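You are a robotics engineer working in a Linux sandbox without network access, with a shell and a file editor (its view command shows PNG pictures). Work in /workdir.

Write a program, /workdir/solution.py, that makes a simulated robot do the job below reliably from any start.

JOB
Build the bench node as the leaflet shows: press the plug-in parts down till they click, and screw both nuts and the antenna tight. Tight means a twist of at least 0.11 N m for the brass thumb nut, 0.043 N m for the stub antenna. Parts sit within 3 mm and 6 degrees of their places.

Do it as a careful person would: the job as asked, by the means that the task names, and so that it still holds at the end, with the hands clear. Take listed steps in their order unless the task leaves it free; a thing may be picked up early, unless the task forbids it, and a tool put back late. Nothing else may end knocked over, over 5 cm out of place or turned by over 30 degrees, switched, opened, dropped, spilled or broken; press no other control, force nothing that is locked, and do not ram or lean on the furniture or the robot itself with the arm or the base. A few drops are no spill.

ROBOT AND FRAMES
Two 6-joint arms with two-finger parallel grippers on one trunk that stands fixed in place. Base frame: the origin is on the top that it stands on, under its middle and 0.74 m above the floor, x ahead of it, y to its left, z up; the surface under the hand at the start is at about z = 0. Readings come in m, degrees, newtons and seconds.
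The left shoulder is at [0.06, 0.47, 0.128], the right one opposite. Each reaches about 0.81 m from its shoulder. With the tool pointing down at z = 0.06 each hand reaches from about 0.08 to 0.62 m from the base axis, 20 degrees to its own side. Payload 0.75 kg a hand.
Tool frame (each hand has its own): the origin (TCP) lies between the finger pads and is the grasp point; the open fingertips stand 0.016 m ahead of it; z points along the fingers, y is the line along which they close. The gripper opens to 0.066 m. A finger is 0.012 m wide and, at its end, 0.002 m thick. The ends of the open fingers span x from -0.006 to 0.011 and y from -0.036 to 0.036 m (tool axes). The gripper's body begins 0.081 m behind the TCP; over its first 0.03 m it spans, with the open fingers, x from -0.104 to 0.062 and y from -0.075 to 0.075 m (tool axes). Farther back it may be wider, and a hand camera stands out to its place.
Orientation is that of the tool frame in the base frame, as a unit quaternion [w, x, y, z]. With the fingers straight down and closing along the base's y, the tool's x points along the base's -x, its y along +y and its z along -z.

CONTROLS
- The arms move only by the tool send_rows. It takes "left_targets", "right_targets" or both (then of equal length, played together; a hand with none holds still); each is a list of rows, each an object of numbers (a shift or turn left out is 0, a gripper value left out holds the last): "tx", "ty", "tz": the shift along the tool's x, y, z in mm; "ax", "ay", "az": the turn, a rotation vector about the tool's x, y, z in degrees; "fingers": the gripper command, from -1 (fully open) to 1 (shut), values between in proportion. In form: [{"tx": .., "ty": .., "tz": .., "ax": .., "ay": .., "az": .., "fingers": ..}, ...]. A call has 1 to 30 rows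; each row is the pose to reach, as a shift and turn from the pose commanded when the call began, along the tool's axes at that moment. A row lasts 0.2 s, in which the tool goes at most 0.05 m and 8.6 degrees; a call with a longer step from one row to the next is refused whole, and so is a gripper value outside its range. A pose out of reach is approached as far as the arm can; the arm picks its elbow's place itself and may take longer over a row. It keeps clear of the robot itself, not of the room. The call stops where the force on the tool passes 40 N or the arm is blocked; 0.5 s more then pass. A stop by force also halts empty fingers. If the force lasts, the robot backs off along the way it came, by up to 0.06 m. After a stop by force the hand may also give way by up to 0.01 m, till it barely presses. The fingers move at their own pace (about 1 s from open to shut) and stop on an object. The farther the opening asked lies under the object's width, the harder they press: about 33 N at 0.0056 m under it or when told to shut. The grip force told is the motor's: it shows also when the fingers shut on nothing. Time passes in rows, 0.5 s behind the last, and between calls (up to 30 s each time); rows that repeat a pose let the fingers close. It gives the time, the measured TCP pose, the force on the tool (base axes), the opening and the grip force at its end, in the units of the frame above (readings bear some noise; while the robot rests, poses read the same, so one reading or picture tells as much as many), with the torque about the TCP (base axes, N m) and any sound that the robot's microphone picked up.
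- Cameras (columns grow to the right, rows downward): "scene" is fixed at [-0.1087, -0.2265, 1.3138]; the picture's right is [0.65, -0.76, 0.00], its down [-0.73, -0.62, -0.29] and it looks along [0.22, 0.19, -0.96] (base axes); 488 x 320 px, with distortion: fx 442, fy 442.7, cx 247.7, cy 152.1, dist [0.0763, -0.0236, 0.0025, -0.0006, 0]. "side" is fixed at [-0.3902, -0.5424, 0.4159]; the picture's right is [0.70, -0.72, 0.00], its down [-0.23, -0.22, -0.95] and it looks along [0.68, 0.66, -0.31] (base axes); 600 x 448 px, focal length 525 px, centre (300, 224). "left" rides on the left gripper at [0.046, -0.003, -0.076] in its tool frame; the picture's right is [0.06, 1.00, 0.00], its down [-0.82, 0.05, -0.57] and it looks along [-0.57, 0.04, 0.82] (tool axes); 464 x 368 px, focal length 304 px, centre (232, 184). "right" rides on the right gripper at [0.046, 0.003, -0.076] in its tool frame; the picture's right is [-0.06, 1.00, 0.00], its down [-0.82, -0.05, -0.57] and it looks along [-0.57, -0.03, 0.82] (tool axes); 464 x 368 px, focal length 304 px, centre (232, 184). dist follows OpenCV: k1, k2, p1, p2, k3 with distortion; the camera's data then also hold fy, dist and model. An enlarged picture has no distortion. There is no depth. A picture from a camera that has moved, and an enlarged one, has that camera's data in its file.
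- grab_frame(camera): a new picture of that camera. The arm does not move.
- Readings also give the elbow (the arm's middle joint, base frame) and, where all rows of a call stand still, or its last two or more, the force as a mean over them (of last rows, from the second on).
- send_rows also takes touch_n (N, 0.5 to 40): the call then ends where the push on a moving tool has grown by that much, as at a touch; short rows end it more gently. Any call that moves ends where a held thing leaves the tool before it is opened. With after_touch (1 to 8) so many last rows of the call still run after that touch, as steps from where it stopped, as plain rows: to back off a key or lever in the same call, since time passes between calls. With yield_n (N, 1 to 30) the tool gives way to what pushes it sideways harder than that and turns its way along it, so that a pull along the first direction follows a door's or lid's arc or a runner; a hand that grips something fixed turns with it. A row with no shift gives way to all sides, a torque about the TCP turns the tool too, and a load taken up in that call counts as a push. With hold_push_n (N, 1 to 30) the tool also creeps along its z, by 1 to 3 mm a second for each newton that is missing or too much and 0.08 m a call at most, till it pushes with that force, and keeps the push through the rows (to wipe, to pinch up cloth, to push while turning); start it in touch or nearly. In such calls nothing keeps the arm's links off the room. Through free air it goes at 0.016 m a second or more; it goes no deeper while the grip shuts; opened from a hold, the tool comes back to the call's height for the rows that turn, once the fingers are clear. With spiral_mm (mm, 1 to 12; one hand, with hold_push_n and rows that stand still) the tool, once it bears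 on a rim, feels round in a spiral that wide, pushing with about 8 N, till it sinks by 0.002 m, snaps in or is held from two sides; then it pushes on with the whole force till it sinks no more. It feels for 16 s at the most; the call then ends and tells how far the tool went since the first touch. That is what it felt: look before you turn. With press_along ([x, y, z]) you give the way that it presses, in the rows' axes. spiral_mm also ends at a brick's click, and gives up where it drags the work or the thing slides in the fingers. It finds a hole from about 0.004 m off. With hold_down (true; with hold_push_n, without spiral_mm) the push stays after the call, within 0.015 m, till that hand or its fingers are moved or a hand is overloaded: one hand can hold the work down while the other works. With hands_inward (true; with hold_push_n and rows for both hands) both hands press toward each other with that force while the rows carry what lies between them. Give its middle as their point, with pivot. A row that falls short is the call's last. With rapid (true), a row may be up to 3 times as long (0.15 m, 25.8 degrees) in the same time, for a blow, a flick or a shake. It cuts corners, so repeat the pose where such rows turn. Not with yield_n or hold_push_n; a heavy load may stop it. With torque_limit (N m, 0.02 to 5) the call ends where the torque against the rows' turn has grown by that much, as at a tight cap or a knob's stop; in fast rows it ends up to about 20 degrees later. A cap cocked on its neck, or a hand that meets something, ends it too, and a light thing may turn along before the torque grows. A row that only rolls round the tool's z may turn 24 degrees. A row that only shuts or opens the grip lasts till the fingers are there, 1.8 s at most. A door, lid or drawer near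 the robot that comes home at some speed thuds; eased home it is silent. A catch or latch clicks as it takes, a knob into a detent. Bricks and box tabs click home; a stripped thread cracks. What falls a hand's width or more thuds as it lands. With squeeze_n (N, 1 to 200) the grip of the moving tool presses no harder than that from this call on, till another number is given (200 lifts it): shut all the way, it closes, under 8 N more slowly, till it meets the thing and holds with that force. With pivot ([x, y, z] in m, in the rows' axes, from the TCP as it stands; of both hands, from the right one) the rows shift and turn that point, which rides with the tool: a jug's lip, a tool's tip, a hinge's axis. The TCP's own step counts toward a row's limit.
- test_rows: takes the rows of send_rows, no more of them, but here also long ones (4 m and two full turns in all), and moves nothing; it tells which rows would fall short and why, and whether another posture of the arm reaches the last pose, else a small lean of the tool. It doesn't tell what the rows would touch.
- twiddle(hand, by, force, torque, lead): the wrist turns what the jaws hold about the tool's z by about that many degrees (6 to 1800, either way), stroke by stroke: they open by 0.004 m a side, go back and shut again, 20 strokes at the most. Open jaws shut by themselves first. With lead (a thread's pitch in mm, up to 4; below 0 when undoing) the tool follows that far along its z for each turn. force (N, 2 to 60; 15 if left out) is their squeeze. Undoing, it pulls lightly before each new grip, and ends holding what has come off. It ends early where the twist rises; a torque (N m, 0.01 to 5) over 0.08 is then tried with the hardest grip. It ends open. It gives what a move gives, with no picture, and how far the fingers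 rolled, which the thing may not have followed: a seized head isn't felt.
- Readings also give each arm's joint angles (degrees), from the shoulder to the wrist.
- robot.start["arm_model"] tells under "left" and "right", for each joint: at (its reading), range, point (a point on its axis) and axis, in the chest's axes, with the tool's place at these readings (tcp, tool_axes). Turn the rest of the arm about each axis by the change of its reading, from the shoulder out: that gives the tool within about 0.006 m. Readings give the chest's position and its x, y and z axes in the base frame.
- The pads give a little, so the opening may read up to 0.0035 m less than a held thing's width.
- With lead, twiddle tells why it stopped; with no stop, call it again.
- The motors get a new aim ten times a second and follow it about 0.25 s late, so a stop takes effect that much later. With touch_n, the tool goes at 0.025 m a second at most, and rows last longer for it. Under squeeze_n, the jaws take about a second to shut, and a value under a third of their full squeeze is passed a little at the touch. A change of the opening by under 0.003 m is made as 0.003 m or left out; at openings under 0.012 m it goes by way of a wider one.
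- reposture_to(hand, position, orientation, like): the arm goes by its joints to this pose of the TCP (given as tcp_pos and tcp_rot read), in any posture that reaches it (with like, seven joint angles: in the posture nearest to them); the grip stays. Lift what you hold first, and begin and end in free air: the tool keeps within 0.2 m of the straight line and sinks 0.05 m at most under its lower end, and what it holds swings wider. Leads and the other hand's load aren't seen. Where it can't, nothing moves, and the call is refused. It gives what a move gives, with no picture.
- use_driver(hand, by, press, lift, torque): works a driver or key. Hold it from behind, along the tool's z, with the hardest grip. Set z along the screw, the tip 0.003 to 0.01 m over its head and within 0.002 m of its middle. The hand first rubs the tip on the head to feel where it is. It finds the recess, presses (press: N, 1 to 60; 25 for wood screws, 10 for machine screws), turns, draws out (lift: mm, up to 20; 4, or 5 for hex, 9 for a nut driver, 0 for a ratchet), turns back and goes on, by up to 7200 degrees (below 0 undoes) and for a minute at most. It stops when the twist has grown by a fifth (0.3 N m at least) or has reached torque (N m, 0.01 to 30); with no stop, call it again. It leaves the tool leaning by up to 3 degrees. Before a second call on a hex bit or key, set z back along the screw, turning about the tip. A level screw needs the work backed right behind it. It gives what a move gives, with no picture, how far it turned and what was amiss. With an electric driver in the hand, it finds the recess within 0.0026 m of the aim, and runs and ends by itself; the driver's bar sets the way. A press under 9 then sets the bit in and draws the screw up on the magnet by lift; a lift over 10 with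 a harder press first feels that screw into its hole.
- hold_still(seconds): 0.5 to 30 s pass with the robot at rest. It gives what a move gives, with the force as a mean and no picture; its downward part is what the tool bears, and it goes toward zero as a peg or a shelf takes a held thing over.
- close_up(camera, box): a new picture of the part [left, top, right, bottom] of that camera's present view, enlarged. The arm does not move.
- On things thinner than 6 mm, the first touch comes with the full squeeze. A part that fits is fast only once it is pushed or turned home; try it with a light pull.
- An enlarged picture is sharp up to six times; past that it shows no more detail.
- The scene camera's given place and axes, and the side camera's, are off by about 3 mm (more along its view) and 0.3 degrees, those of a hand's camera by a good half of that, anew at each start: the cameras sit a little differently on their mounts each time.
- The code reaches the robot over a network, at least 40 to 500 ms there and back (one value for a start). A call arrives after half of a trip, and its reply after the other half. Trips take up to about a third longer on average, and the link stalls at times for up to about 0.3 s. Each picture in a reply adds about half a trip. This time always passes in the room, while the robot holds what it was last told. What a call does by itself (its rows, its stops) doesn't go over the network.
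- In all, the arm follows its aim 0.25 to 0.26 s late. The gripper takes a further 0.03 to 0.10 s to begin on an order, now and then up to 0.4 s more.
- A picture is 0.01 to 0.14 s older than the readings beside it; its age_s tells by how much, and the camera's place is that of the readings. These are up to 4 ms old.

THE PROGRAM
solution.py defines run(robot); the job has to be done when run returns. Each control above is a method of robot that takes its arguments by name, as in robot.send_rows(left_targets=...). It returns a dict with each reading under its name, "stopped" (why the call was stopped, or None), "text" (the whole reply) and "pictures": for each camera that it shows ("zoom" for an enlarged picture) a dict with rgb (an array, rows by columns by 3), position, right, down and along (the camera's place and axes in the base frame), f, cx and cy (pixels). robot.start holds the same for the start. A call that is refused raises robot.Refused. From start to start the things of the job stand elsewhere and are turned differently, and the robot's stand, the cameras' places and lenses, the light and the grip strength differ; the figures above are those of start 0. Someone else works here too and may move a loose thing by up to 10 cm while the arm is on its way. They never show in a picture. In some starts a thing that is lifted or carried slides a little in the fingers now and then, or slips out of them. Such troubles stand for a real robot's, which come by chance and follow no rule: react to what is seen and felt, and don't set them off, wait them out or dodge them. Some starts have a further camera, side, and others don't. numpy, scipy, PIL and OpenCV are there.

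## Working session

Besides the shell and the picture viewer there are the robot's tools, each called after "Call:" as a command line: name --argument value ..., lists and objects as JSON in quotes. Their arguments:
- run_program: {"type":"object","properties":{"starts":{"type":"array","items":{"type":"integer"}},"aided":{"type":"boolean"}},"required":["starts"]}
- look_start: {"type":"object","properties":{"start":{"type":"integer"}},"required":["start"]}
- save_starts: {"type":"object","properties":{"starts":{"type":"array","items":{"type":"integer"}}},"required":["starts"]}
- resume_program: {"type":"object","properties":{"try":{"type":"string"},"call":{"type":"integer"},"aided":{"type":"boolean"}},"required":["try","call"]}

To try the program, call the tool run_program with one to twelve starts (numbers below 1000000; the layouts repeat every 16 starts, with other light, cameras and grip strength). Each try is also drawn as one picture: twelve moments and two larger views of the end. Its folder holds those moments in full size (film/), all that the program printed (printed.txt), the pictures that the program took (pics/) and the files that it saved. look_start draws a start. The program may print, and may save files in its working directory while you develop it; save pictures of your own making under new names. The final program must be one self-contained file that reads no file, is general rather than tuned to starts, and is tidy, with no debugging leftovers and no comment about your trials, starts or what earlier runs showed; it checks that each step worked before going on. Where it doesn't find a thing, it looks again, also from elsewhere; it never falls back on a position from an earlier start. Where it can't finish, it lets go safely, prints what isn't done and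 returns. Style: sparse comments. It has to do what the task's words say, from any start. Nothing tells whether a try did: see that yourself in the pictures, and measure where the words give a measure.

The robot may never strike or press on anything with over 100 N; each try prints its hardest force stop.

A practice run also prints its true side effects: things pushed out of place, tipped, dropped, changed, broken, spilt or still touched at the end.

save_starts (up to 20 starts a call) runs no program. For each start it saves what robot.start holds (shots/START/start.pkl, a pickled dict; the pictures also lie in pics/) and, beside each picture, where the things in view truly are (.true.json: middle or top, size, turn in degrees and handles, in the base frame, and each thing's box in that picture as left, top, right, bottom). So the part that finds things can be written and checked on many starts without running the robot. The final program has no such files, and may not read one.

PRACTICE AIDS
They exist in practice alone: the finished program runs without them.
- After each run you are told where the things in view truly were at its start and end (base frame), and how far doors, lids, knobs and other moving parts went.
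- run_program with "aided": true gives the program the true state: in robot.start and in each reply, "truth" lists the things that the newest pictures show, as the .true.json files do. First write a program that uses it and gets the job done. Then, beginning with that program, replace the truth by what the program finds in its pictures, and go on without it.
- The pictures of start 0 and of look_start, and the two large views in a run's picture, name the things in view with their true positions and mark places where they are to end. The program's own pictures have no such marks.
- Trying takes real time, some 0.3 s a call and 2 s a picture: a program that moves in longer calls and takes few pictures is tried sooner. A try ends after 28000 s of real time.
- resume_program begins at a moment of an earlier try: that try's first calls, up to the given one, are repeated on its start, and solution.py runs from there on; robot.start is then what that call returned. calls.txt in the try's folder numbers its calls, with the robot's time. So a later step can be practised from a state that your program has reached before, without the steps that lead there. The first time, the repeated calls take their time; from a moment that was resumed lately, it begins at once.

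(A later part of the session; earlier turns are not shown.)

```bash
cd /workdir && cat src/i_bench.py src/j_fitting.py
```

```text
# ---------------------------------------------------------------- the bench

CELLS = np.array([(x, y, 0.0) for x in range(-70, 481, 25) for y in range(-570, 456, 25)])
WORK_AREA = (CELLS[:, 0] > 25) & (CELLS[:, 1] > -475) & (CELLS[:, 1] < 345)


def outlooks(arm, relief):
    """Poses high over the bench, and which of its cells each of them shows well."""
    view = View(arm.camera, arm.eye, arm.bench, finger_solids(WIDEST))
    free = cv2.erode(view.free(), np.ones((35, 35)), borderValue=0) > 0
    found = [viewpoints(arm, relief, np.array([x, y * SIDE[arm.side], 0.0]), np.array([360.0]))
             for x in (140, 260, 380) for y in (-60, 80, 220, 360)]
    poses = np.concatenate([poses[unit(sights)[:, 2] < -0.9] for poses, sights in found])

    def shown(T):
        u, v = np.clip(view.project(apply(inv(T), CELLS)), 0, view.size - 1).astype(int).T
        rays = CELLS - (T @ arm.eye)[:3, 3]
        return free[v, u] & (norm(rays, axis=1) < np.minimum(-1.27 * rays[:, 2], 470))

    return poses, np.array([shown(T) for T in poses])


class Bench:
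    """What is known of the things, and the moving and looking that keeps it true."""

    def __init__(self, robot):
        self.arms = [Arm(robot, "right"), Arm(robot, "left")]
        self.ground, self.working, self.looks = np.maximum(FIXTURES, 60), None, 0
        self.things = [Thing(kind) for kind in (COMPUTER, REST, CONTROLLER, CHASSIS, PEGS, REST, RADIO, GREEN, ORANGE,
                                                NUT, NUT, FAN, COOLER, ANTENNA, SPACER, SPACER)]
        self.chassis = self.the(CHASSIS)
        self.chassis.seated = True

    def the(self, kind):
        return next(thing for thing in self.things if thing.kind is kind)

    def standing(self, *but):
        but = [*but, *(arm.load for arm in self.arms)]
        return [thing for thing in self.things if thing.T is not None and thing not in but
                and not (self.chassis if thing.seated else thing).missing]

    def relief(self, *but):
        lost = any(thing.missing for thing in self.things)
        return Relief(np.maximum(self.ground, 60 * lost), self.standing(*but))

    def node(self, *but):
        """The chassis and what is on it, as one kind."""
        but = [*but, *(arm.load for arm in self.arms)]
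        parts = [thing for thing in self.things if thing.seated and thing not in but]
        return Kind("node", "metal", moved(solids_of(parts), inv(self.chassis.T)))

    def round_about(self, thing):
        """Solids that may hide parts of the thing."""
        return solids_of(t for t in self.standing(thing) if norm(t.middle - thing.middle) < t.kind.radius + thing.kind.radius + 15)

    def place(self, thing, T):
        """Set a thing's pose; the node moves as one."""
        for other in self.things:
            if thing is self.chassis and other.seated and other is not thing:
                other.T = T @ np.linalg.inv(thing.T) @ other.T
        thing.T = T

    def park(self, arm):
        home = pose(rot(Z * -20 * SIDE[arm.side]) @ DOWN, (300, 440 * SIDE[arm.side], 200))
        arm.follow(route(arm, self.relief(), home, WIDEST), None if arm.load else WIDEST)

    def travel(self, arm, T):
        if self.working is not arm:
            self.park(self.arms[self.arms[0] is arm])
            self.working = arm
        arm.follow(route(arm, self.relief(), T, arm.width if arm.load else WIDEST), None if arm.load else WIDEST)

    def sweep(self, wanted):
        """Views from above, each of the most that is wanted and still unseen."""
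        relief, wanted = self.relief(), wanted * (Relief.at(FIXTURES, CELLS) == 0)
        choices = [(arm, *outlooks(arm, relief)) for arm in self.arms if not arm.load]
        for _ in range(12):
            gains = [shown @ wanted * ((1 if arm is self.working else 0.6) - np.abs(arm.joints(poses) - arm.q).max(1) / 1000)
                     for arm, poses, shown in choices]
            a = np.argmax([gain.max() for gain in gains])
            (arm, poses, shown), n = choices[a], gains[a].argmax()
            if shown[n] @ wanted < 1.5:
                return
            self.travel(arm, poses[n])
            note("sweep", arm.side, shown[n] @ wanted, wanted.sum())  #D
            wanted = wanted * ~shown[n]
            yield arm.panorama()

    def spot_board(self, level):
        """Find the computer board roughly, before the arms are calibrated."""
        for view in self.sweep(WORK_AREA * (0.3 + np.exp(-(norm(CELLS - CENTRE, axis=1) / 200) ** 2))):
            for found in sightings([view], COMPUTER, [], 2, True)[:1]:
                show(view, COMPUTER, found, "spot")  #D
                if found.score > 0.9:
                    return COMPUTER.resting(rot(Z * heading(found.T[:3, 0])), *apply(found.T, COMPUTER.middle)[:2], level)
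        raise Trouble("the computer board is nowhere in sight")

    def calibrate(self, level):
        """Learn the joints' offsets and the cameras' places from looks at the computer board; tells whether they agree."""
        board, seen, centre, misfit = self.the(COMPUTER), [], shift(*COMPUTER.middle), np.inf
        board.T = self.spot_board(level)
        for arm in self.arms:
            visited, eyed = [], False
            poses, sights = viewpoints(arm, self.relief(), board.middle, np.array([230, 330, 440]))
            q = arm.joints(poses)
            for n in range(10 if len(poses) else 0):
                novelty = np.min([norm((q - v) * (1.5, 2, 1.5, 1, 1.3, 0.5), axis=1) for v in visited], 0) if n else 0
                self.travel(arm, poses[(novelty - 0.15 * np.abs(q - arm.q).max(1) - 80 * unit(sights)[:, 2]).argmax()])
                visited.append(arm.q)
                eyed = eyed or calibrate_eye(arm, 0.84 - 0.06 * n)
                count = sum(s[0] is arm for s in seen)
                view = arm.look(board.hull(), 45 if count < 2 else 14)
                found = search(view, COMPUTER, [board.T @ turn(Z * a) for a in ((-8, 0, 8) if count < 2 else (0,))],
                               50 if count < 2 else 15, ASKEW)
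                found = refine([view], COMPUTER, found.T, 1.5, ASKEW)
                show(view, COMPUTER, found, "cal")  #D
                if eyed and found.support > 0.55:
                    seen.append((arm, arm.q, inv(view.T) @ found.T @ centre, found.spread))
                    middle, misfit = adjust_offsets(self.arms, seen, board.T @ centre)
                    board.T = middle @ inv(centre)
                    if count == 5:
                        break
                    poses, sights = viewpoints(arm, self.relief(), board.middle, np.array([230, 330, 440]))
                    q = arm.joints(poses)
        return len(seen) > 8 and misfit < 13

    def survey(self):
        """Find all things, and take whatever else lies on the bench for an obstacle."""
        board = self.the(COMPUTER)
        if board.T[2, 3] > REST_TOP:
            self.the(REST).T = REST.resting(board.T[:3, :3], *apply(board.T, -5 * X)[:2])
        views = list(self.sweep(1.0 * WORK_AREA))
        for thing in self.things:
            if thing.T is None:
                found = sightings(views, thing.kind, self.standing(), askew=thing.kind is CONTROLLER)[:1]
                thing.T = found[0].T if found and found[0].score > 0.7 else None
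                note("found", thing.kind.name, *(found and (found[0].score, thing.T is None or thing.middle)))  #D
        self.ground = np.maximum(FIXTURES, clutter(views, self.standing()))
        show_ground(self)  #D

    def inspect(self, thing, kind, known, place, enough):
        """Look close up at a place, each time from another side; tells whether the thing is there."""
        self.looks += 1
        relief, bearing = self.relief(), rot(Z * 137 * self.looks) @ rot(X * 20) @ -Z
        choices = [best_viewpoint(arm, relief, place, 170 + 1.5 * kind.radius, bearing) for arm in self.arms if not arm.load]
        _, arm, T = min(choices, key=lambda choice: choice[0] + 2 * (choice[1] is not self.working))
        if T is None:
            return False
        self.travel(arm, T)
        view = arm.look(place[None], 1.2 * kind.radius + 20)
        found = recognise(view, kind, place, 16, known, thing is not self.chassis)
        show(view, kind, found, "inspect", (), thing.T)  #D
        if found.score > enough and found.support > 0.58:
            self.place(thing, found.T)
            thing.sure, thing.missing = True, False
        return thing.sure

    def find(self, thing):
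        """Look for a thing where it was, then round there, then all over the bench."""
        whole = thing is self.chassis and thing.T is not None
        kind = self.node() if whole else thing.kind
        known = [other for other in self.standing(thing) if not (whole and other.seated)]
        last = CENTRE if thing.T is None else apply(thing.T, kind.middle)
        if thing.T is not None and any(self.inspect(thing, kind, known, last, enough) for enough in (1.15, 1.05)):
            return
        thing.missing = True
        for radius, enough in ((150, 1.1), (1000, 1.0), (1000, 0.8)):
            views = list(self.sweep(1.0 * (norm((CELLS - last)[:, :2], axis=1) < radius)))
            for found in sightings(views, kind, known, askew=thing is not self.chassis, plain=2.5 - enough)[:3]:
                note("sighted", kind.name, found.score, apply(found.T, kind.middle))  #D
                if found.score > 0.5 and self.inspect(thing, kind, known, apply(found.T, kind.middle), enough):
                    return
        raise Trouble("the " + thing.kind.name + " is nowhere in sight")

    def check(self, arm, thing, doubt):
        """Correct a loose thing's pose from a new picture; tells whether that shows it there."""
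        view, others = arm.look(thing.hull(), doubt + 3), self.round_about(thing)
        found = locate(view, thing.kind, thing.T, doubt, ON_BENCH, others, thing.T)
        if found.support < 0.7:
            other = locate(view, thing.kind, found.T, 3, (6, 6, 4, 4, 4, 8), others, thing.T)
            found = other if other.support > found.support + 0.06 else found
        if found.support > 0.6 and found.length > 15:
            self.place(thing, found.T)
        return found.support > 0.6

    def check_node(self, arm, doubt, but=None):
        """The same for the node as a whole, which stands level on the bench."""
        T, node = self.chassis.T, self.node(but)
        view = arm.look(np.r_[self.chassis.hull(), but.hull()] if but else self.chassis.hull(), doubt + 3)
        level = pose(rot(Z * heading(T[:3, 0])), (*T[:2, 3], 0))
        keep_node(self, view)  #D
        found = locate(view, node, T, doubt, (doubt, doubt, 0.8, 0.3, 0.3, doubt / 2), but.solids() if but else (), level)
        if found.support > 0.58 and found.length > 60:
            self.place(self.chassis, found.T)
        return found.support > 0.58 and found.length > 60

    def check_hold(self, arm):
        """Correct where the load sits in the fingers, which let it slide along the pads and turn between them."""
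        kind, tool = arm.load.kind, arm.pose
        view = arm.look(apply(tool @ arm.hold, kind.hull), 6)
        view.blockers = view.blockers[:4]

        def tried(slide, doubt):
            return refine([view], kind, tool @ slide @ arm.hold, doubt, (doubt, 0.3, doubt * 0.6, 0.7, 2 * doubt, 0.7), axes=tool)

        found = tried(np.eye(4), 1.2)
        if found.support < 0.72:
            other = max((tried(shift(*PAD + (x, 0, z)) @ turn(Y * a) @ shift(*-PAD), 2.2)
                         for a in (0, -9, 9) for z in (0, 4) for x in (0, -4, 4)), key=lambda f: f.support)
            found = other if other.support > found.support + 0.11 else found
        show(view, kind, found, "hold", (), tool @ arm.hold, tool)  #D
        if found.support > 0.5:
            arm.hold = inv(tool) @ found.T
        arm.load.T = tool @ arm.hold
        return found.support > 0.5


# ---------------------------------------------------------------- fitting a part

ROLL = 170.0
SPOTS = np.stack(np.meshgrid(*[np.arange(-3, 3.1, 0.25)] * 2), -1)


class Fitting:
    """A part's way from over its seat to being fast in it."""

    def __init__(self, bench, arm, step, thing, tool):
        self.bench, self.arm, self.step, self.thing = bench, arm, step, thing
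        self.turned, self.clicks = inv(self.seat) @ tool @ arm.hold, arm.clicks
        self.belief = (1 + norm(SPOTS, axis=2) ** 2) ** -2.5

    @property
    def clicked(self):
        return self.arm.clicks > self.clicks

    @property
    def seat(self):
        return self.bench.the(self.step.base).T @ self.step.seat

    @property
    def foot(self):
        """Where the part first meets its seat, in the tool's frame."""
        return apply(self.arm.hold @ inv(self.turned), self.step.foot)

    @property
    def offset(self):
        return apply(inv(self.seat) @ self.arm.pose, self.foot) - self.step.foot

    def part(self, height, aside=(0, 0)):
        return self.seat @ shift(*aside, height) @ self.turned

    def tool(self, height, aside=(0, 0)):
        return self.part(height, aside) @ inv(self.arm.hold)

    def look(self, doubt):
        """A board hides the node, which was looked at before taking it."""
        self.bench.check_hold(self.arm)
        return self.step.kind in BOARDS or self.bench.check_node(self.arm, doubt)

    def approach(self):
        arm, bench, depth = self.arm, self.bench, self.step.depth
        if self.step.kind not in BOARDS:
            eye, load = pose(self.tool(0)[:3, :3]) @ arm.eye, apply(arm.hold, self.thing.kind.hull)
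            ray = eye[:3, :3] @ unit(np.array([0, -0.36, 1]))
            ways = np.array([pose(self.tool(0)[:3, :3], apply(self.seat, Z * depth) - ray * distance - eye[:3, 3])
                             for distance in (135, 150, 125, 170, 190)] + [self.tool(depth + 25)])
            good = (arm.room(ways) > 0) & (bench.relief().clearance(ways, arm.width, load) > 4)
            bench.travel(arm, ways[good.argmax() if good.any() else -1])
            if not self.look(8) and not bench.check_node(arm, 20):
                bench.chassis.sure = False
                raise Trouble("the node is not where it was")
        bench.travel(arm, self.tool(depth + 20))
        if self.step.kind in BOARDS:
            self.look(0)
        arm.move(self.tool(depth + 6), 6)
        self.look(2.5)

    def peck(self, tries):
        """Touch down lightly where the opening is likeliest; tells whether the part seems to enter."""
        arm, depth = self.arm, self.step.depth
        aside = SPOTS.reshape(-1, 2)[cv2.GaussianBlur(self.belief, (0, 0), 2.5).argmax()]
        arm.poise(self.tool(depth, aside), self.foot, 0.4)
        note("hover", aside, self.offset - Z * depth, rotvec(arm.pose @ inv(self.tool(0))), arm.force)  #D
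        for _ in range(3):
            arm.dip(min(self.offset[2] - depth + 3.3, 4.5), self.foot)
            note("dip", self.offset - Z * depth, arm.force)  #D
            if self.offset[2] < depth - self.step.give / 2 - 0.7:
                break
        self.look(2.5)
        note("dipped", self.offset - Z * depth, arm.force)  #D
        self.belief *= np.where(norm(SPOTS - self.offset[:2], axis=2) < 0.9, 0.2, 1)
        aside, sunk = norm(self.offset[:2]), depth - self.offset[2]
        if self.step.forces is CLICK:
            return sunk > 0.4 and aside < 2.5 or sunk > -0.4 - 0.3 * tries and aside < 1.6
        return sunk > self.step.give / 2 and aside < (4 if self.step.kind in BOARDS else 2.5)

    def press(self, point, forces):
        """Press harder and harder till it clicks, or the hand slips aside."""
        start = apply(self.arm.pose, point)
        for force in forces:
            if not self.clicked and norm((apply(self.arm.pose, point) - start)[:2]) < 3:
                self.arm.push(force, point)
                note("push", force, self.offset, self.arm.force)  #D
        self.arm.push(0, point)

    def lower(self):
        """Bring a part that has entered down to its seat; tells whether it went in."""
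        arm, step = self.arm, self.step
        start = self.offset[2]
        for height in np.linspace(start, max(step.drop, 2.5), int(start / 12) + 2)[1:] if start > 7 else ():
            arm.move(self.tool(height), 3, free=False)
            note("down", height, self.offset, arm.force)  #D
            if self.offset[2] > height + 3:
                break
        if step.forces:
            arm.dip(min(self.offset[2], 3) + 1.5, self.foot)
            note("lowered", self.offset, arm.force)  #D
            point = apply(arm.hold, (-15, 0, 0)) if step.kind in BOARDS else self.foot
            self.press(point, step.forces[:2])
            if step.forces[2:] and not self.clicked and self.offset[2] < step.depth - 1.2:
                self.press(point, step.forces[2:])
        return self.clicked or self.offset[2] < step.depth - 2.2

    def unwind(self):
        self.arm.roll(-ROLL - self.arm.aim[5], int((self.arm.aim[5] + ROLL) / 23) + 2)

    def regrip(self, height):
        """Turn the open hand back and take the part anew, as low as the board allows."""
        arm, bench, thing = self.arm, self.bench, self.thing
        self.unwind()
        thing.T = self.part(height)
        bench.chassis.sure = bench.check_node(arm, 4, thing)
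        point = apply(self.seat, thing.kind.grips[0].point + Z * max(height - 2.5, -1))
        goal = pose(swing(arm.pose[:3, 2], -self.seat[:3, 2]) @ arm.pose[:3, :3], point) @ shift(*-AXLE)
        miss = arm.miss(goal, AXLE)
        note("regrip", height, miss)  #D
        if norm(miss[:2]) > 1.2 or not -4 < miss[2] < 1.5:
            arm.poise(goal, AXLE, 0.6, 6)
        arm.settle(goal, AXLE)
        arm.fingers(0)
        note("  miss", arm.miss(goal, AXLE), arm.width)  #D
        if abs(arm.width + 1.5 - thing.kind.grips[0].width) > 3:
            raise Trouble("the fingers missed the " + thing.kind.name)
        arm.load, arm.hold = thing, inv(arm.pose) @ self.part(height)

    def screw(self, caught=np.inf):
        """Quick strokes till the twist rises, then a slow one that has to meet more than the twist asked for.

        A first stroke that leaves the part higher than caught is undone; tells whether the thread took."""
        arm, step, snug = self.arm, self.step, False
        for n in range(18):
            pace = 2.5 if snug else np.interp(step.twist, (0.04, 0.1), (8, 12))
            arm.push(12 if snug or self.offset[2] < 2 else 7, self.foot)
            span = min(ROLL - arm.aim[5], 30 * pace)
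            resisted = arm.roll(span, int(span / pace - 0.01) + 1, torque_limit=step.twist * (1.45 if snug else 0.55))
            height, drag = self.offset[2], self.seat[:3, :3] @ (self.offset * (1, 1, 0))
            note("stroke", "snug" if snug else "", "resisted", resisted, arm.q[5], self.offset, arm.width)  #D
            if snug and resisted and height > step.home:
                raise Trouble("the " + self.thing.kind.name + " is tight but seems high")
            # Fingers that slid far down may be rubbing on the board.
            if snug and resisted and height > -2:
                self.thing.fast = True
                return True
            arm.push(0, self.foot)
            if n == 0 and height > caught:
                self.unwind()
                return False
            arm.let_go(3)
            self.bench.place(self.bench.chassis, shift(*drag) @ self.bench.chassis.T)
            snug = resisted
            self.regrip(max(height, 0))
        raise Trouble("the " + self.thing.kind.name + " doesn't get tight")

    def tamp(self):
        """Press on the part with the shut fingertips."""
        arm, top = self.arm, apply(self.thing.T @ inv(self.turned), self.step.top)
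        tool = pose(swing(arm.pose[:3, 2], -Z) @ arm.pose[:3, :3], top) @ shift(*-TIPS)
        arm.move(shift(z=12) @ tool, opening=0)
        arm.poise(shift(z=2) @ tool, TIPS, 1.0, 5)
        arm.dip(2 - arm.miss(tool, TIPS)[2], TIPS)
        try:
            self.press(TIPS, (15, 23, 29, 34, 39) if self.step.forces is CLICK else self.step.forces)
        except Trouble as trouble:
            print(trouble)
        self.leave()

    def leave(self):
        if self.arm.load:
            self.arm.let_go(2)
        self.thing.T = self.part(0)
        self.arm.move(self.arm.pose @ shift(z=-BACK), 8)
        self.arm.fingers(WIDEST)

    def height(self):
        """How high over its seat the part is seen. If it isn't seen there, it counts as loose again."""
        bench, thing = self.bench, self.thing
        slack = 0.5 if bench.check_node(self.arm, 5, thing) else 2.0
        view, others = self.arm.look(thing.hull(), 4 + self.step.depth / 2), bench.round_about(thing)
        found = max((refine([view], thing.kind, self.part(z), 1.5, (slack, slack, 2, 1.5, 1.5, 1.5), others)
                     for z in np.arange(0, self.step.depth + 1, 2.5)), key=lambda f: f.support)
        show(view, thing.kind, found, "height", others, self.part(0), self.seat)  #D
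        place = apply(inv(self.seat) @ found.T @ inv(self.turned), self.step.foot) - self.step.foot
        if found.support < 0.6 or norm(place[:2]) > 3:
            thing.seated = thing.sure = False
            raise Trouble("the " + thing.kind.name + " is not on its seat")
        thing.T = self.part(max(place[2], 0))
        return place[2]

    def insert(self):
        """Bring the held part to its seat and home."""
        arm, step, thing = self.arm, self.step, self.thing
        self.approach()
        for n in range(8):
            thing.seated = self.peck(n)
            if thing.seated:
                thing.seated = self.screw(step.depth - step.give + 0.4 + 0.3 * n) if step.twist else self.lower()
            if thing.seated:
                break
            arm.dip(self.offset[2] - step.depth - 4.5, self.foot, free=True)
        else:
            raise Trouble("the " + thing.kind.name + " found no way into its seat")
        self.leave()
        self.finish()

    def finish(self):
        """From over a seated part: see whether it is home, and if not, make it so."""
        arm, step, thing = self.arm, self.step, self.thing
        if not (thing.fast or self.clicked):
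            height = self.height()
            if step.twist:
                arm.hold = inv(arm.pose @ shift(z=BACK)) @ self.part(0)
                arm.move(self.tool(max(height, 0) + 4), 6, thing.kind.grips[0].width + 7)
                self.regrip(max(height, 0))
                self.screw()
                self.leave()
            elif step.forces is CLICK or height > step.home:
                if step.forces:
                    self.tamp()
                if not self.clicked and self.height() > step.home:
                    thing.seated = thing.sure = False
                    raise Trouble("the " + thing.kind.name + " doesn't go home")
        thing.T, thing.fast = self.part(0), True
```

```bash
cd /workdir && cat src/k_job.py; cat dev/debug.py dev/main.py dev/dry2.py
```

```text
# ---------------------------------------------------------------- the job

class Job(Bench):
    def confirm(self, thing, seen):
        if not seen:
            thing.sure = False
            raise Trouble("the " + thing.kind.name + " is not where it was")

    def pick(self, arm, thing, grip, tool):
        G = inv(thing.T) @ tool
        self.travel(arm, tool @ shift(z=-BACK))
        self.confirm(thing, self.check(arm, thing, 12))
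        relief = self.relief(thing)
        opening = next((w for w in np.minimum(grip.width + np.array([20, 13]), grip.widest)
                        if relief.over(relief.near, thing.T @ G, finger_points(w + 2)) > 0.5), grip.width + 2 * PLAY)
        arm.move(thing.T @ G @ shift(z=-16), opening=opening)
        self.check(arm, thing, 2)
        thing.origin, thing.sure = thing.T, False
        arm.move(shift(z=4) @ thing.T @ G, 6)
        arm.poise(thing.T @ G, PAD, 0.7, 7)
        arm.settle(thing.T @ G, PAD)
        note("pick miss", arm.miss(thing.T @ G), "force", arm.force)  #D
        if not -3 < arm.miss(thing.T @ G)[2] < 4:
            raise Trouble("the fingers can't get level with the " + thing.kind.name)
        arm.fingers(0)
        note("gripped", thing.kind.name, arm.width, grip.width, arm.reply[arm.side + "_gripper_force"], "force", arm.force, "moved", arm.miss(thing.T @ G))  #D
        if abs(arm.width + 1.5 - grip.width) > 4:
            raise Trouble("the fingers missed the " + thing.kind.name)
        hold, point = inv(arm.pose) @ thing.T, apply(G @ inv(grip.G), grip.point)
        R = swing(hold[:3, :3] @ G[:3, 1], Y) @ hold[:3, :3]
        arm.load, arm.hold = thing, pose(R, apply(hold, point) * (1, 0, 1) - R @ point)
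        arm.move(shift(z=LIFT) @ arm.pose, 8)
        self.check_hold(arm)

    def put(self, arm, poses, extra=0.0):
        """Put the load down in the best of the given poses."""
        thing = arm.load
        costs, tools = grip_costs(arm, self.relief(), thing.kind, [arm.grip], poses, slack=2.0)
        costs = costs + np.reshape(extra, (-1, 1, 1))
        if not np.isfinite(costs.min()):
            raise Trouble("the " + thing.kind.name + " can't be put down there")
        goal = tools.reshape(-1, 4, 4)[costs.argmin()] @ arm.hold
        self.travel(arm, shift(z=LIFT) @ goal @ inv(arm.hold))
        self.check_hold(arm)
        tool = goal @ inv(arm.hold)
        arm.move(shift(z=6) @ tool, free=False)
        for _ in range(6):
            height = -arm.miss(tool)[2]
            arm.dip(min(max(height, 0) + 1.5, 5))
            note("put", arm.miss(tool), arm.force)  #D
            if height + arm.miss(tool)[2] < 0.5 * min(max(height, 0) + 1.5, 5):
                break
        arm.let_go(PLAY)
        thing.T = shift(*-arm.miss(tool)[:2]) @ goal
        arm.move(arm.pose @ shift(z=-BACK), 8)
        arm.fingers(WIDEST)
        thing.sure = self.check(arm, thing, 8)

    def nudge(self, thing):
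        arm, tool, way = plan_nudge(self.arms, self.relief(), self.relief(thing), thing)
        note("nudge", arm.side, way, lean_of(tool))  #D
        self.travel(arm, tool @ shift(z=-BACK))
        arm.move(tool @ shift(z=-12), opening=0)
        arm.move(tool, 4, free=False)
        arm.settle(tool, TIPS)
        arm.move(shift(*way * NUDGE) @ tool, 4, free=False)
        thing.T = shift(*way * (NUDGE - 8)) @ thing.T
        arm.move(shift(*way * -5) @ arm.pose @ shift(z=-BACK), 8)
        arm.fingers(WIDEST)

    def recover(self):
        """Bring the hands clear and put back what they hold."""
        for arm in self.arms:
            thing = arm.load
            if thing:
                arm.fingers(0)
                if arm.width < 1:
                    arm.load, thing.T = None, thing.kind.resting(np.eye(3), *apply(arm.pose, PAD)[:2])
                    thing.missing = not thing.seated
                elif thing.seated and thing is not self.chassis:
                    arm.let_go(2)
            if self.relief().clearance(arm.pose, arm.width) < 25:
                ways = [shift(z=LIFT) @ arm.pose, arm.pose @ shift(z=-BACK)][::1 if arm.load else -1]
                if not arm.load:
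                    arm.fingers(min(arm.width + 6, WIDEST))
                arm.move(max(ways, key=lambda T: min(arm.room(T), 0)), 8)
            if arm.load:
                self.check_hold(arm)
                poses, extra = stages(self.relief(), thing.kind)
                self.put(arm, [thing.origin, *poses], [0, *extra + 2])
                thing.sure = False

    def shift_chassis(self, shunned):
        """Move the chassis to where the arms can work on it."""
        relief = self.relief(self.chassis)
        poses, extra = sites(self.arms, relief, self.chassis)
        leave = np.array([(grip_costs(arm, relief, CHASSIS, CHASSIS.grips, poses)[0][..., 0] + 3 * extra[:, None]).min(0)
                          for arm in self.arms])
        arm, grip, tool, stage = plan_carry(self.arms, relief, self.chassis, leave - leave.min(), shunned)
        shunned.append((arm, tool))
        self.pick(arm, self.chassis, grip, tool)
        self.put(arm, *(([stage], 0) if stage is not None else (poses, 3 * extra)))
        shunned.pop()

    def seat_costs(self, arm, step, relief, grips, slack=0.0):
        goal = self.the(step.base).T @ step.seat
        costs, tools = grip_costs(arm, relief, step.kind, grips, [shift(z=step.drop) @ goal], step.depth + 25, 4.0, 2.0, slack)
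        tools = shift(z=-step.drop) @ tools
        if step.twist:
            costs += np.abs(arm.joints(tools)[..., 5] + 150) / 200
            costs[lean_of(tools) > 4] = np.inf
        return costs[0], tools[0]

    def carry(self, step, thing, shunned):
        """Take the part to its seat or to a stage on the way there."""
        relief = self.relief(thing)
        ends = [self.seat_costs(arm, step, relief, step.kind.grips) for arm in self.arms]
        thing.sure = False
        arm, grip, tool, stage = plan_carry(self.arms, relief, thing, np.array([costs.min(1) for costs, _ in ends]), shunned)
        if stage is None and step.kind in BOARDS:
            costs, tools = (table[step.kind.grips.index(grip)] for table in ends[self.arms.index(arm)])
            for height, doubt in ((60, 10), (12, 6)):
                T = shift(z=step.depth + height) @ tools[costs.argmin()]
                if arm.room(T) > 0:
                    self.travel(arm, T)
                    self.confirm(self.chassis, self.check_node(arm, doubt))
        shunned.append((arm, tool))
        self.pick(arm, thing, grip, tool)
        if stage is None:
            costs, tools = self.seat_costs(arm, step, self.relief(), [arm.grip], 2.2)
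            if not np.isfinite(costs.min()):
                raise Trouble("the " + thing.kind.name + " sits badly in the fingers")
            Fitting(self, arm, step, thing, tools[0, costs.argmin()]).insert()
        else:
            self.put(arm, [stage])
            shunned.pop()

    def return_to(self, step, thing):
        """Go back to a part that is on its seat but not yet home."""
        ends = [self.seat_costs(arm, step, self.relief(thing), step.kind.grips, 1.0) for arm in self.arms]
        a = np.argmin([costs.min() for costs, _ in ends])
        arm, (costs, tools) = self.arms[a], ends[a]
        if not np.isfinite(costs.min()):
            raise Trouble("no hand gets at the " + thing.kind.name)
        g, s = np.unravel_index(costs.argmin(), costs.shape)
        self.travel(arm, tools[g, s] @ shift(z=-BACK))
        self.confirm(self.chassis, self.check_node(arm, 10, thing))
        arm.hold = inv(step.kind.grips[g].G)
        Fitting(self, arm, step, thing, tools[g, s]).finish()

    def advance(self, step, thing, shunned):
        """Do the next thing that this step needs."""
        if not self.chassis.sure:
            self.find(self.chassis)
        elif step is STEPS[0] and not thing.seated and site_costs(self.arms, self.chassis.T[None])[0] > 1.2:
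            self.shift_chassis(shunned)
        elif thing.seated:
            self.return_to(step, thing)
        elif not thing.sure:
            self.find(thing)
            off = apply(inv(self.the(step.base).T @ step.seat) @ thing.T, np.zeros(3))
            thing.seated = bool(step.twist) and norm(off[:2]) < 6 and abs(off[2]) < step.depth + 2 and thing.T[2, 2] > 0.97
        else:
            try:
                self.carry(step, thing, shunned)
            except NoGrip:
                self.nudge(thing)

    def persist(self, action, tries):
        """Repeat an action till it tells that it is done, clearing up after each trouble."""
        tidy = True
        for _ in range(tries):
            try:
                if not tidy:
                    self.recover()
                tidy = True
                if action():
                    return True
            except Exception as trouble:
                print(trouble)
                note("TROUBLE", trouble if isinstance(trouble, Trouble) else "CRASH " + traceback.format_exc())  #D
                tidy = False
        return False

    def prepare(self):
        for arm in self.arms:
            self.park(arm)
        self.working = None
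        any(self.calibrate(level) for level in (REST_TOP, REST_TOP, 0.0, REST_TOP))
        self.survey()
        return True

    def fit(self, step):
        thing, shunned = next(thing for thing in self.things if thing.kind is step.kind and not thing.fast), []
        return self.persist(lambda: self.advance(step, thing, shunned) or thing.fast, 24)

    def retire(self):
        self.recover()
        for arm in sorted(self.arms, key=lambda arm: arm is not self.working):
            self.park(arm)
        return True


def run(robot):
    job = Job(robot)
    left = list(itertools.dropwhile(job.fit, STEPS)) if job.persist(job.prepare, 3) else STEPS
    job.persist(job.retire, 4)
    print("Not fitted: " + ", ".join(step.kind.name for step in left) if left else "The bench node is built.")
import pickle,time,re,os,traceback,resource
class Enough(BaseException): pass
np.set_printoptions(precision=2,suppress=True,linewidth=250)
_LOG=open('log.txt','w'); _N=[0]; _S={'calls':0,'time':0,'truth':{}}
os.makedirs('dbg',exist_ok=True)
def note(*a):
    _LOG.write(f"[{_S['calls']} {_S['time']:.0f}s c{time.process_time():.0f}] "+' '.join(f'{x:.2f}' if isinstance(x,(float,np.floating)) else str(x) for x in a)+'\n'); _LOG.flush()
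def sounds(text):
    return ' | '.join(l for l in text.split('\n') if not re.match(r'(time|left_|right_|chest|(left|right) joints allow|stops so far)',l))
def _save(im,tag):
    _N[0]+=1; cv2.imwrite(f'dbg/{_N[0]:03d}_{tag}.jpg',im,[cv2.IMWRITE_JPEG_QUALITY,88]); return _N[0]
def show(view,kind,found,tag,others=(),before=None,axes=None):
    im=np.ascontiguousarray(view.rgb[...,::-1]).astype(np.uint8)
    for u in view.edges(kind.solids,found.T,others,5)[1]: cv2.circle(im,(int(u[0]*16),int(u[1]*16)),10,(255,0,255),-1,cv2.LINE_AA,4)
    cv2.putText(im,f'{found.support:.2f} {found.score:.2f}',(3,360),0,.5,(0,255,255))
    n=_save(im,tag); extra=()
    if before is not None:
        A=np.eye(3) if axes is None else axes[:3,:3].T
        extra=('d',A@(apply(found.T,kind.middle)-apply(before,kind.middle)),A@rotvec(found.T@inv(before)))
    note(f'#{n}',tag,kind.name,'sup',found.support,'len',int(found.length),*extra)
def snapshot(arm,tag):
    _save(np.ascontiguousarray(arm.snap((100,30,364,240))[0]['rgb'][...,::-1]),tag)
class Proxy:
    def __init__(s,r): s.r=r; s.start=r.start; s.Refused=r.Refused; s.keep(r.start)
    def keep(s,r):
        _S['time']=r.get('time',_S['time'])
        for t in r.get('truth',[]) or []: _S['truth'][(t['name'],tuple(t['centre']))]=t
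    def __getattr__(s,n):
        def f(**k):
            if _S['time']>CAP: raise Enough()
            r=getattr(s.r,n)(**k); _S['calls']+=1; s.keep(r)
            if n not in('close_up','grab_frame','test_rows') and sounds(r['text']).strip(): note('  reply',n,sounds(r['text']))
            return r
        return f
ALLKINDS=[k for k in list(globals().values()) if isinstance(k,Kind)]
class _P(pickle.Pickler):
    def persistent_id(s,o):
        if isinstance(o,Kind): return o.name
        if isinstance(o,Proxy): return 'robot'
        if isinstance(o,type) and o.__name__ in('Job','Arm','Thing','Friction'): return 'class '+o.__name__
def checkpoint(job,tag):
    job.arms[0].robot.hold_still(seconds=0.5)
    g=job.ground; job.ground=cv2.imencode('.png',np.clip(g,0,65535).astype(np.uint16))[1]
    with open(f'state_{tag}.pkl','wb') as f: _P(f).dump((job,_S['calls']))
def restore(robot,path):
    px=Proxy(robot)
    class U(pickle.Unpickler):
        def persistent_load(s,i):
            return px if i=='robot' else globals()[i[6:]] if i.startswith('class ') else next(k for k in ALLKINDS if k.name==i)
    job,_S['calls']=U(open(path,'rb')).load(); job.ground=cv2.imdecode(job.ground,-1).astype(np.float32); return job
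_TR=open('trace.txt','w')
def trace(arm,start,goal,way):
    _TR.write(f"{_S['calls']} {arm.side[0]} q {arm.q.round()} d {goal-start} way {np.round(way).astype(int)} err {arm.q-goal} mm {(arm.pose@shift(*PAD)-arm.pose_at(goal)@shift(*PAD))[:3,3]} st {arm.friction.state[6:]}\n"); _TR.flush()
os.makedirs('nodes',exist_ok=True)
def keep_node(job,v):
    with open(f'nodes/{_N[0]+1:03d}.pkl','wb') as f: pickle.dump(dict(png=cv2.imencode('.png',v.rgb.astype(np.uint8))[1],f=v.f,cx=v.centre[0]+.5,cy=v.centre[1]+.5,T=v.T,bench=v.bench,blockers=[b.corners for b in v.blockers],things=[(t.kind.name,t.T) for t in job.things if t.seated]),f)
def show_ground(job):
    h=job.relief().heights; im=np.dstack([np.clip(job.ground*4,0,255),np.clip(h*5,0,255)*(h>job.ground),np.clip(h*5,0,255)*(h>job.ground)]).astype(np.uint8)
    _save(im[100:700,200:1300][::-1,::-1].copy(),'ground')
def print(*a): pass
def run(robot):
    try:
        if RESUME: job=restore(robot,f'/workdir/runs/{RESUME[0]}/state_{RESUME[1]}.pkl'); first=int(RESUME[1])
        else:
            job=Job(Proxy(robot)); first=0
            if not job.persist(job.prepare,3): raise Trouble('no start')
        for n,step in list(enumerate(STEPS))[first:LAST]:
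            if n in SKIP: continue
            checkpoint(job,n); note('=====',step.kind.name)
            if not job.fit(step): note('GAVE UP',step.kind.name); break
        else: note('ALL DONE')
        job.persist(job.retire,4)
    except Enough: note('GAVE UP time')
    except Exception: note('CRASH',traceback.format_exc())
exec(open('/workdir/dev/dry.py').read().split("if __name__")[0])
mode=sys.argv[1]
for arg in sys.argv[2:]:
    n,seed=map(int,arg.split(':')); job,rng=make(n,seed); out=[]; t0=time.time()
    for step in STEPS:
        thing=next(t for t in job.things if t.kind is step.kind and not t.fast); LOG.clear(); sh=[]
        relief=job.relief(thing); k=thing.kind
        if mode!='none' and not (k is COMPUTER and mode=='move'):
          for _ in range(100):
            if mode=='move':
                at=thing.middle+rot(Z*rng.uniform(0,360))@X*rng.uniform(30,100); R=rot(Z*rng.uniform(-40,40))@thing.T[:3,:3]
            else:
                at=thing.middle+(job.chassis.middle-thing.middle)*rng.uniform(0,1)+rng.normal(0,30,3); R=rot(Z*rng.uniform(0,360))@k.lies[rng.integers(len(k.lies))][0]
            T=k.resting(R,*at[:2]); m=np.zeros(GRID_SIZE,np.float32); paint_on(m,apply(T,k.hull),1)
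            if 30<at[0]<470 and (relief.heights*grown(m,8 if mode=='move' else 1)).max()==0: thing.T=T; break
        try:
            for _ in range(8):
                job.advance(step,thing,sh)
                if thing.fast: break
            else: raise Trouble('loops')
            pl=[l for l in LOG if l[0] in('plan','drag')]
            out.append(''.join('D' if l[0]=='drag' else l[2][0].upper() if l[1]=='chassis' else l[2][0] for l in pl))
        except Trouble as e:
            out.append(f'{step.kind.name[:4]}:FAIL({str(e)[:9]}) at {thing.middle.round()} up {thing.T[2,:3].round(1)}')
            for a in job.arms: a.load=None
            thing.T=job.the(step.base).T@step.seat; thing.seated=thing.fast=True
    print(arg,f'{time.time()-t0:.0f}s',job.chassis.T[:2,3].round(),' '.join(out),flush=True)
```

```bash
cd /workdir && cat dev/dry.py; nproc; free -g; df -h /workdir | tail -1
```

```text
import sys,time
exec(open('/workdir/dev/load.py').read())
ALL={k.name:k for k in list(globals().values()) if isinstance(k,Kind)}
LOG=[]
def note(*a): LOG.append(a)
def print_(*a): __builtins__.print(*a)
class DryFit:
    def __init__(s,job,arm,step,thing,tool): s.a=job,arm,step,thing,tool
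    def insert(s):
        job,arm,step,thing,tool=s.a
        job.travel(arm,shift(z=step.depth+20)@tool); arm.q=arm.joints(tool@shift(z=-BACK)); arm.load=None
        thing.T=job.the(step.base).T@step.seat; thing.seated=thing.fast=True
Fitting=DryFit
def dry_follow(arm,path,*a,**k): arm.q=path[-1]
Arm.follow=dry_follow
class Dry(Job):
    def pick(s,arm,thing,grip,tool):
        s.travel(arm,tool@shift(z=-BACK)); arm.load,arm.hold,arm.width=thing,inv(tool)@thing.T,grip.width-1; arm.q=arm.joints(shift(z=LIFT)@tool)
    def put(s,arm,poses,extra=0.0):
        thing=arm.load
        costs,tools=grip_costs(arm,s.relief(),thing.kind,[arm.grip],poses,slack=2.0); costs=costs+np.reshape(extra,(-1,1,1))
        if not np.isfinite(costs.min()): raise Trouble('cannot put')
        tool=tools.reshape(-1,4,4)[costs.argmin()]; s.travel(arm,shift(z=LIFT)@tool); thing.T=tool@arm.hold; arm.load=None; arm.width=WIDEST; arm.q=arm.joints(tool@shift(z=-BACK))
    def nudge(s,thing):
        arm,tool,way=plan_nudge(s.arms,s.relief(),s.relief(thing),thing); s.travel(arm,tool@shift(z=-BACK)); thing.T=shift(*way*44)@thing.T; LOG.append(('drag',))
    def check_node(s,*a): return True
    def find(s,t): t.sure=True
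def make(n,seed):
    rng=np.random.default_rng(seed); job=state('runs/024_start2/state_0.pkl'); job.__class__=Dry
    things,ground=pickle.load(open(f'layouts/{n}.pkl','rb')); S=shift(*rng.normal(0,4,2)*(seed>0))
    job.things=[Thing(ALL[k],S@T) for k,T in things]; job.ground=np.maximum(FIXTURES,ground); job.chassis=job.the(CHASSIS); job.chassis.seated=True
    for t in job.things: t.sure=True
    for a in job.arms: a.owed=np.zeros(6)
    for a in job.arms: a.offsets=rng.normal(0,1,6)*OFFSET_DOUBT[:6]*0.7*(seed>0)
    return job,rng
if __name__=='__main__':
  for arg in sys.argv[1:]:
    n,seed=map(int,arg.split(':')); job,rng=make(n,seed); out=[]; t0=time.time()
    for step in STEPS:
        thing=next(t for t in job.things if t.kind is step.kind and not t.fast); LOG.clear(); sh=[]
        try:
            for k in range(7):
                job.advance(step,thing,sh)
                if thing.fast: break
            else: raise Trouble('loops')
            pl=[l for l in LOG if l[0]=='plan']
            out.append(f"{step.kind.name[:4]}:"+''.join(l[2][0].upper() if l[1]=='chassis' else l[2][0] for l in pl)+f"{max(l[6] for l in pl):.1f}/{pl[-1][7]:.1f}")
        except Trouble as e:
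            out.append(f'{step.kind.name[:4]}:FAIL({e}) at {thing.middle.round()}')
            for a in job.arms: a.load=None
            thing.T=job.the(step.base).T@step.seat; thing.seated=thing.fast=True
    print(arg,f'{time.time()-t0:.0f}s',job.chassis.T[:2,3].round(),' '.join(out),flush=True)
2
               total        used        free      shared  buff/cache   available
Mem:               3           0           3           0           0           3
Swap:              0           0           0
/dev/vda        252G  5.5G   76G   7% /
```

```bash
cd /workdir && (timeout 500 python3 dev/dry.py 0:1 1:1 2:1 3:1 4:1 5:1 6:1 7:1 > /tmp/d1.txt 2>&1 &) ; timeout 500 python3 dev/dry.py 8:1 9:1 10:1 11:1 12:1 13:1 14:1 15:1 > /tmp/d2.txt 2>&1; sleep 5; cat /tmp/d1.txt /tmp/d2.txt
```

```text
0:1 6s [194. 266.] comp:l0.0/0.2 cool:l0.2/0.1 spac:l0.0/0.1 spac:l0.0/0.0 cont:l0.2/0.0 nut:rl0.0/0.0 nut:rl0.0/0.0 thre:rl1.2/0.0 four:rl0.9/0.1 radi:l0.3/1.2 fan:l0.5/0.4 ante:rl0.2/0.1
1:1 4s [258. -93.] comp:r0.0/0.2 cool:r0.2/0.7 spac:l0.3/1.2 spac:r0.0/0.1 cont:ll0.8/0.9 nut:r0.0/0.0 nut:r0.0/0.1 thre:rrr1.3/0.0 four:rrr1.3/0.0 radi:r0.4/1.2 fan:r0.8/0.6 ante:r0.0/0.1
2:1 5s [257. -30.] comp:l0.0/0.2 cool:ll0.7/0.1 spac:r0.1/0.1 spac:r0.0/0.0 cont:ll0.7/0.0 nut:rr0.1/0.0 nut:r0.0/0.0 thre:rr1.0/0.0 four:rr1.4/0.0 radi:r0.0/0.0 fan:r0.0/0.0 ante:r0.0/0.1
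3:1 8s [ 200. -165.] comp:Rr0.1/0.2 cool:lr0.0/0.1 spac:lr0.0/0.0 spac:r0.0/0.0 cont:r0.3/0.0 nut:r0.0/0.0 nut:r0.0/0.0 thre:rrr1.3/0.0 four:rr1.3/0.0 radi:r0.2/0.2 fan:r0.0/0.0 ante:r0.0/0.0
4:1 6s [227. -74.] comp:l0.0/0.5 cool:lr0.3/0.1 spac:r0.0/0.0 spac:r0.0/0.0 cont:ll1.1/0.8 nut:r0.0/0.1 nut:r0.0/0.0 thre:rrr1.2/0.0 four:llr1.3/0.0 radi:r0.0/0.0 fan:rr0.4/0.0 ante:r0.0/0.0
5:1 4s [225. -31.] comp:l0.0/0.2 cool:l0.0/0.1 spac:r0.1/0.0 spac:r0.0/0.0 cont:l0.2/0.0 nut:r0.0/0.1 nut:r0.0/0.1 thre:rrr1.3/0.0 four:rrr1.3/0.0 radi:r0.1/0.2 fan:l0.4/1.0 ante:r0.0/0.1
6:1 8s [ 215. -130.] comp:r0.4/0.4 cool:r0.0/0.3 spac:lr0.0/0.0 spac:r0.0/0.0 cont:l1.7/1.7 nut:rr0.3/0.0 nut:r0.0/0.0 thre:rrr1.3/0.0 four:rrr1.3/0.0 radi:r0.0/0.0 fan:r0.3/0.8 ante:r0.0/0.0
7:1 5s [ 200. -120.] comp:Rr0.0/0.2 cool:l0.1/1.0 spac:r0.0/0.0 spac:r0.0/0.0 cont:r0.8/0.8 nut:r0.0/0.1 nut:lr0.0/0.1 thre:rrr1.3/0.0 four:llr1.3/0.0 radi:r0.1/0.2 fan:r0.0/0.0 ante:r0.0/0.0
8:1 6s [232. -86.] comp:l0.4/0.6 cool:lr0.6/0.1 spac:r0.0/0.0 spac:r0.0/0.0 cont:l0.2/0.7 nut:r0.0/0.1 nut:lr0.1/0.1 thre:rrr1.3/0.0 four:rrr1.3/0.0 radi:r0.2/0.2 fan:r0.1/0.0 ante:r0.0/0.0
9:1 3s [268. -45.] comp:l0.4/0.4 cool:r0.0/0.3 spac:r0.0/0.0 spac:r0.0/0.0 cont:l0.2/0.0 nut:r0.0/0.0 nut:l0.0/0.3 thre:rr0.7/0.0 four:rr1.3/0.0 radi:r0.0/0.0 fan:r0.0/0.0 ante:r0.0/0.0
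10:1 6s [ 395. -316.] comp:r0.5/0.5 cool:r0.0/0.1 spac:r0.1/0.0 spac:r0.0/0.0 cont:r0.7/0.8 nut:lr0.0/0.0 nut:r0.0/0.0 thre:rlr1.3/0.0 four:rlr1.3/0.0 radi:r0.0/0.0 fan:rr0.3/0.0 ante:r0.0/0.0
11:1 9s [ 155. -210.] comp:Rr0.3/0.2 cool:r0.0/0.1 spac:rr0.8/0.1 spac:r0.0/0.1 cont:lr1.2/0.0 nut:r0.0/0.2 nut:rrr1.2/0.2 thre:rr1.1/0.0 four:rr1.1/0.0 radi:r0.0/0.2 fan:r0.1/0.1 ante:r0.0/0.0
12:1 7s [ 155. -255.] comp:Rr1.1/0.2 cool:r0.0/0.1 spac:rr0.8/0.1 spac:r0.0/0.0 cont:lr0.6/0.0 nut:r0.0/0.1 nut:r0.0/0.0 thre:rr1.0/0.0 four:rrr1.2/0.2 radi:r0.0/0.0 fan:r0.3/0.7 ante:r0.0/0.1
13:1 5s [ 275. -300.] comp:Rr0.5/0.5 cool:lr0.2/0.1 spac:r0.0/0.0 spac:r0.3/1.0 cont:lr0.8/0.8 nut:r0.2/0.0 nut:r0.0/0.1 thre:rrr1.3/0.0 four:rrr1.2/0.0 radi:r0.0/0.0 fan:r0.1/0.0 ante:r0.0/0.0
14:1 5s [212. -82.] comp:lr0.6/0.6 cool:l0.0/0.5 spac:r0.0/0.0 spac:r0.0/0.0 cont:l0.7/0.7 nut:r0.0/0.0 nut:lr1.1/0.0 thre:rr1.5/0.0 four:rr1.2/0.0 radi:rr0.4/0.0 fan:r0.0/0.0 ante:r0.0/0.1
15:1 4s [245. -30.] comp:Rl0.0/0.2 cool:l0.0/0.1 spac:r0.0/0.0 spac:r0.0/0.0 cont:l0.2/0.0 nut:r0.0/0.1 nut:r0.0/0.0 thre:rr1.1/0.0 four:rrr1.3/0.0 radi:r0.0/0.0 fan:r0.1/0.0 ante:r0.0/0.0
```

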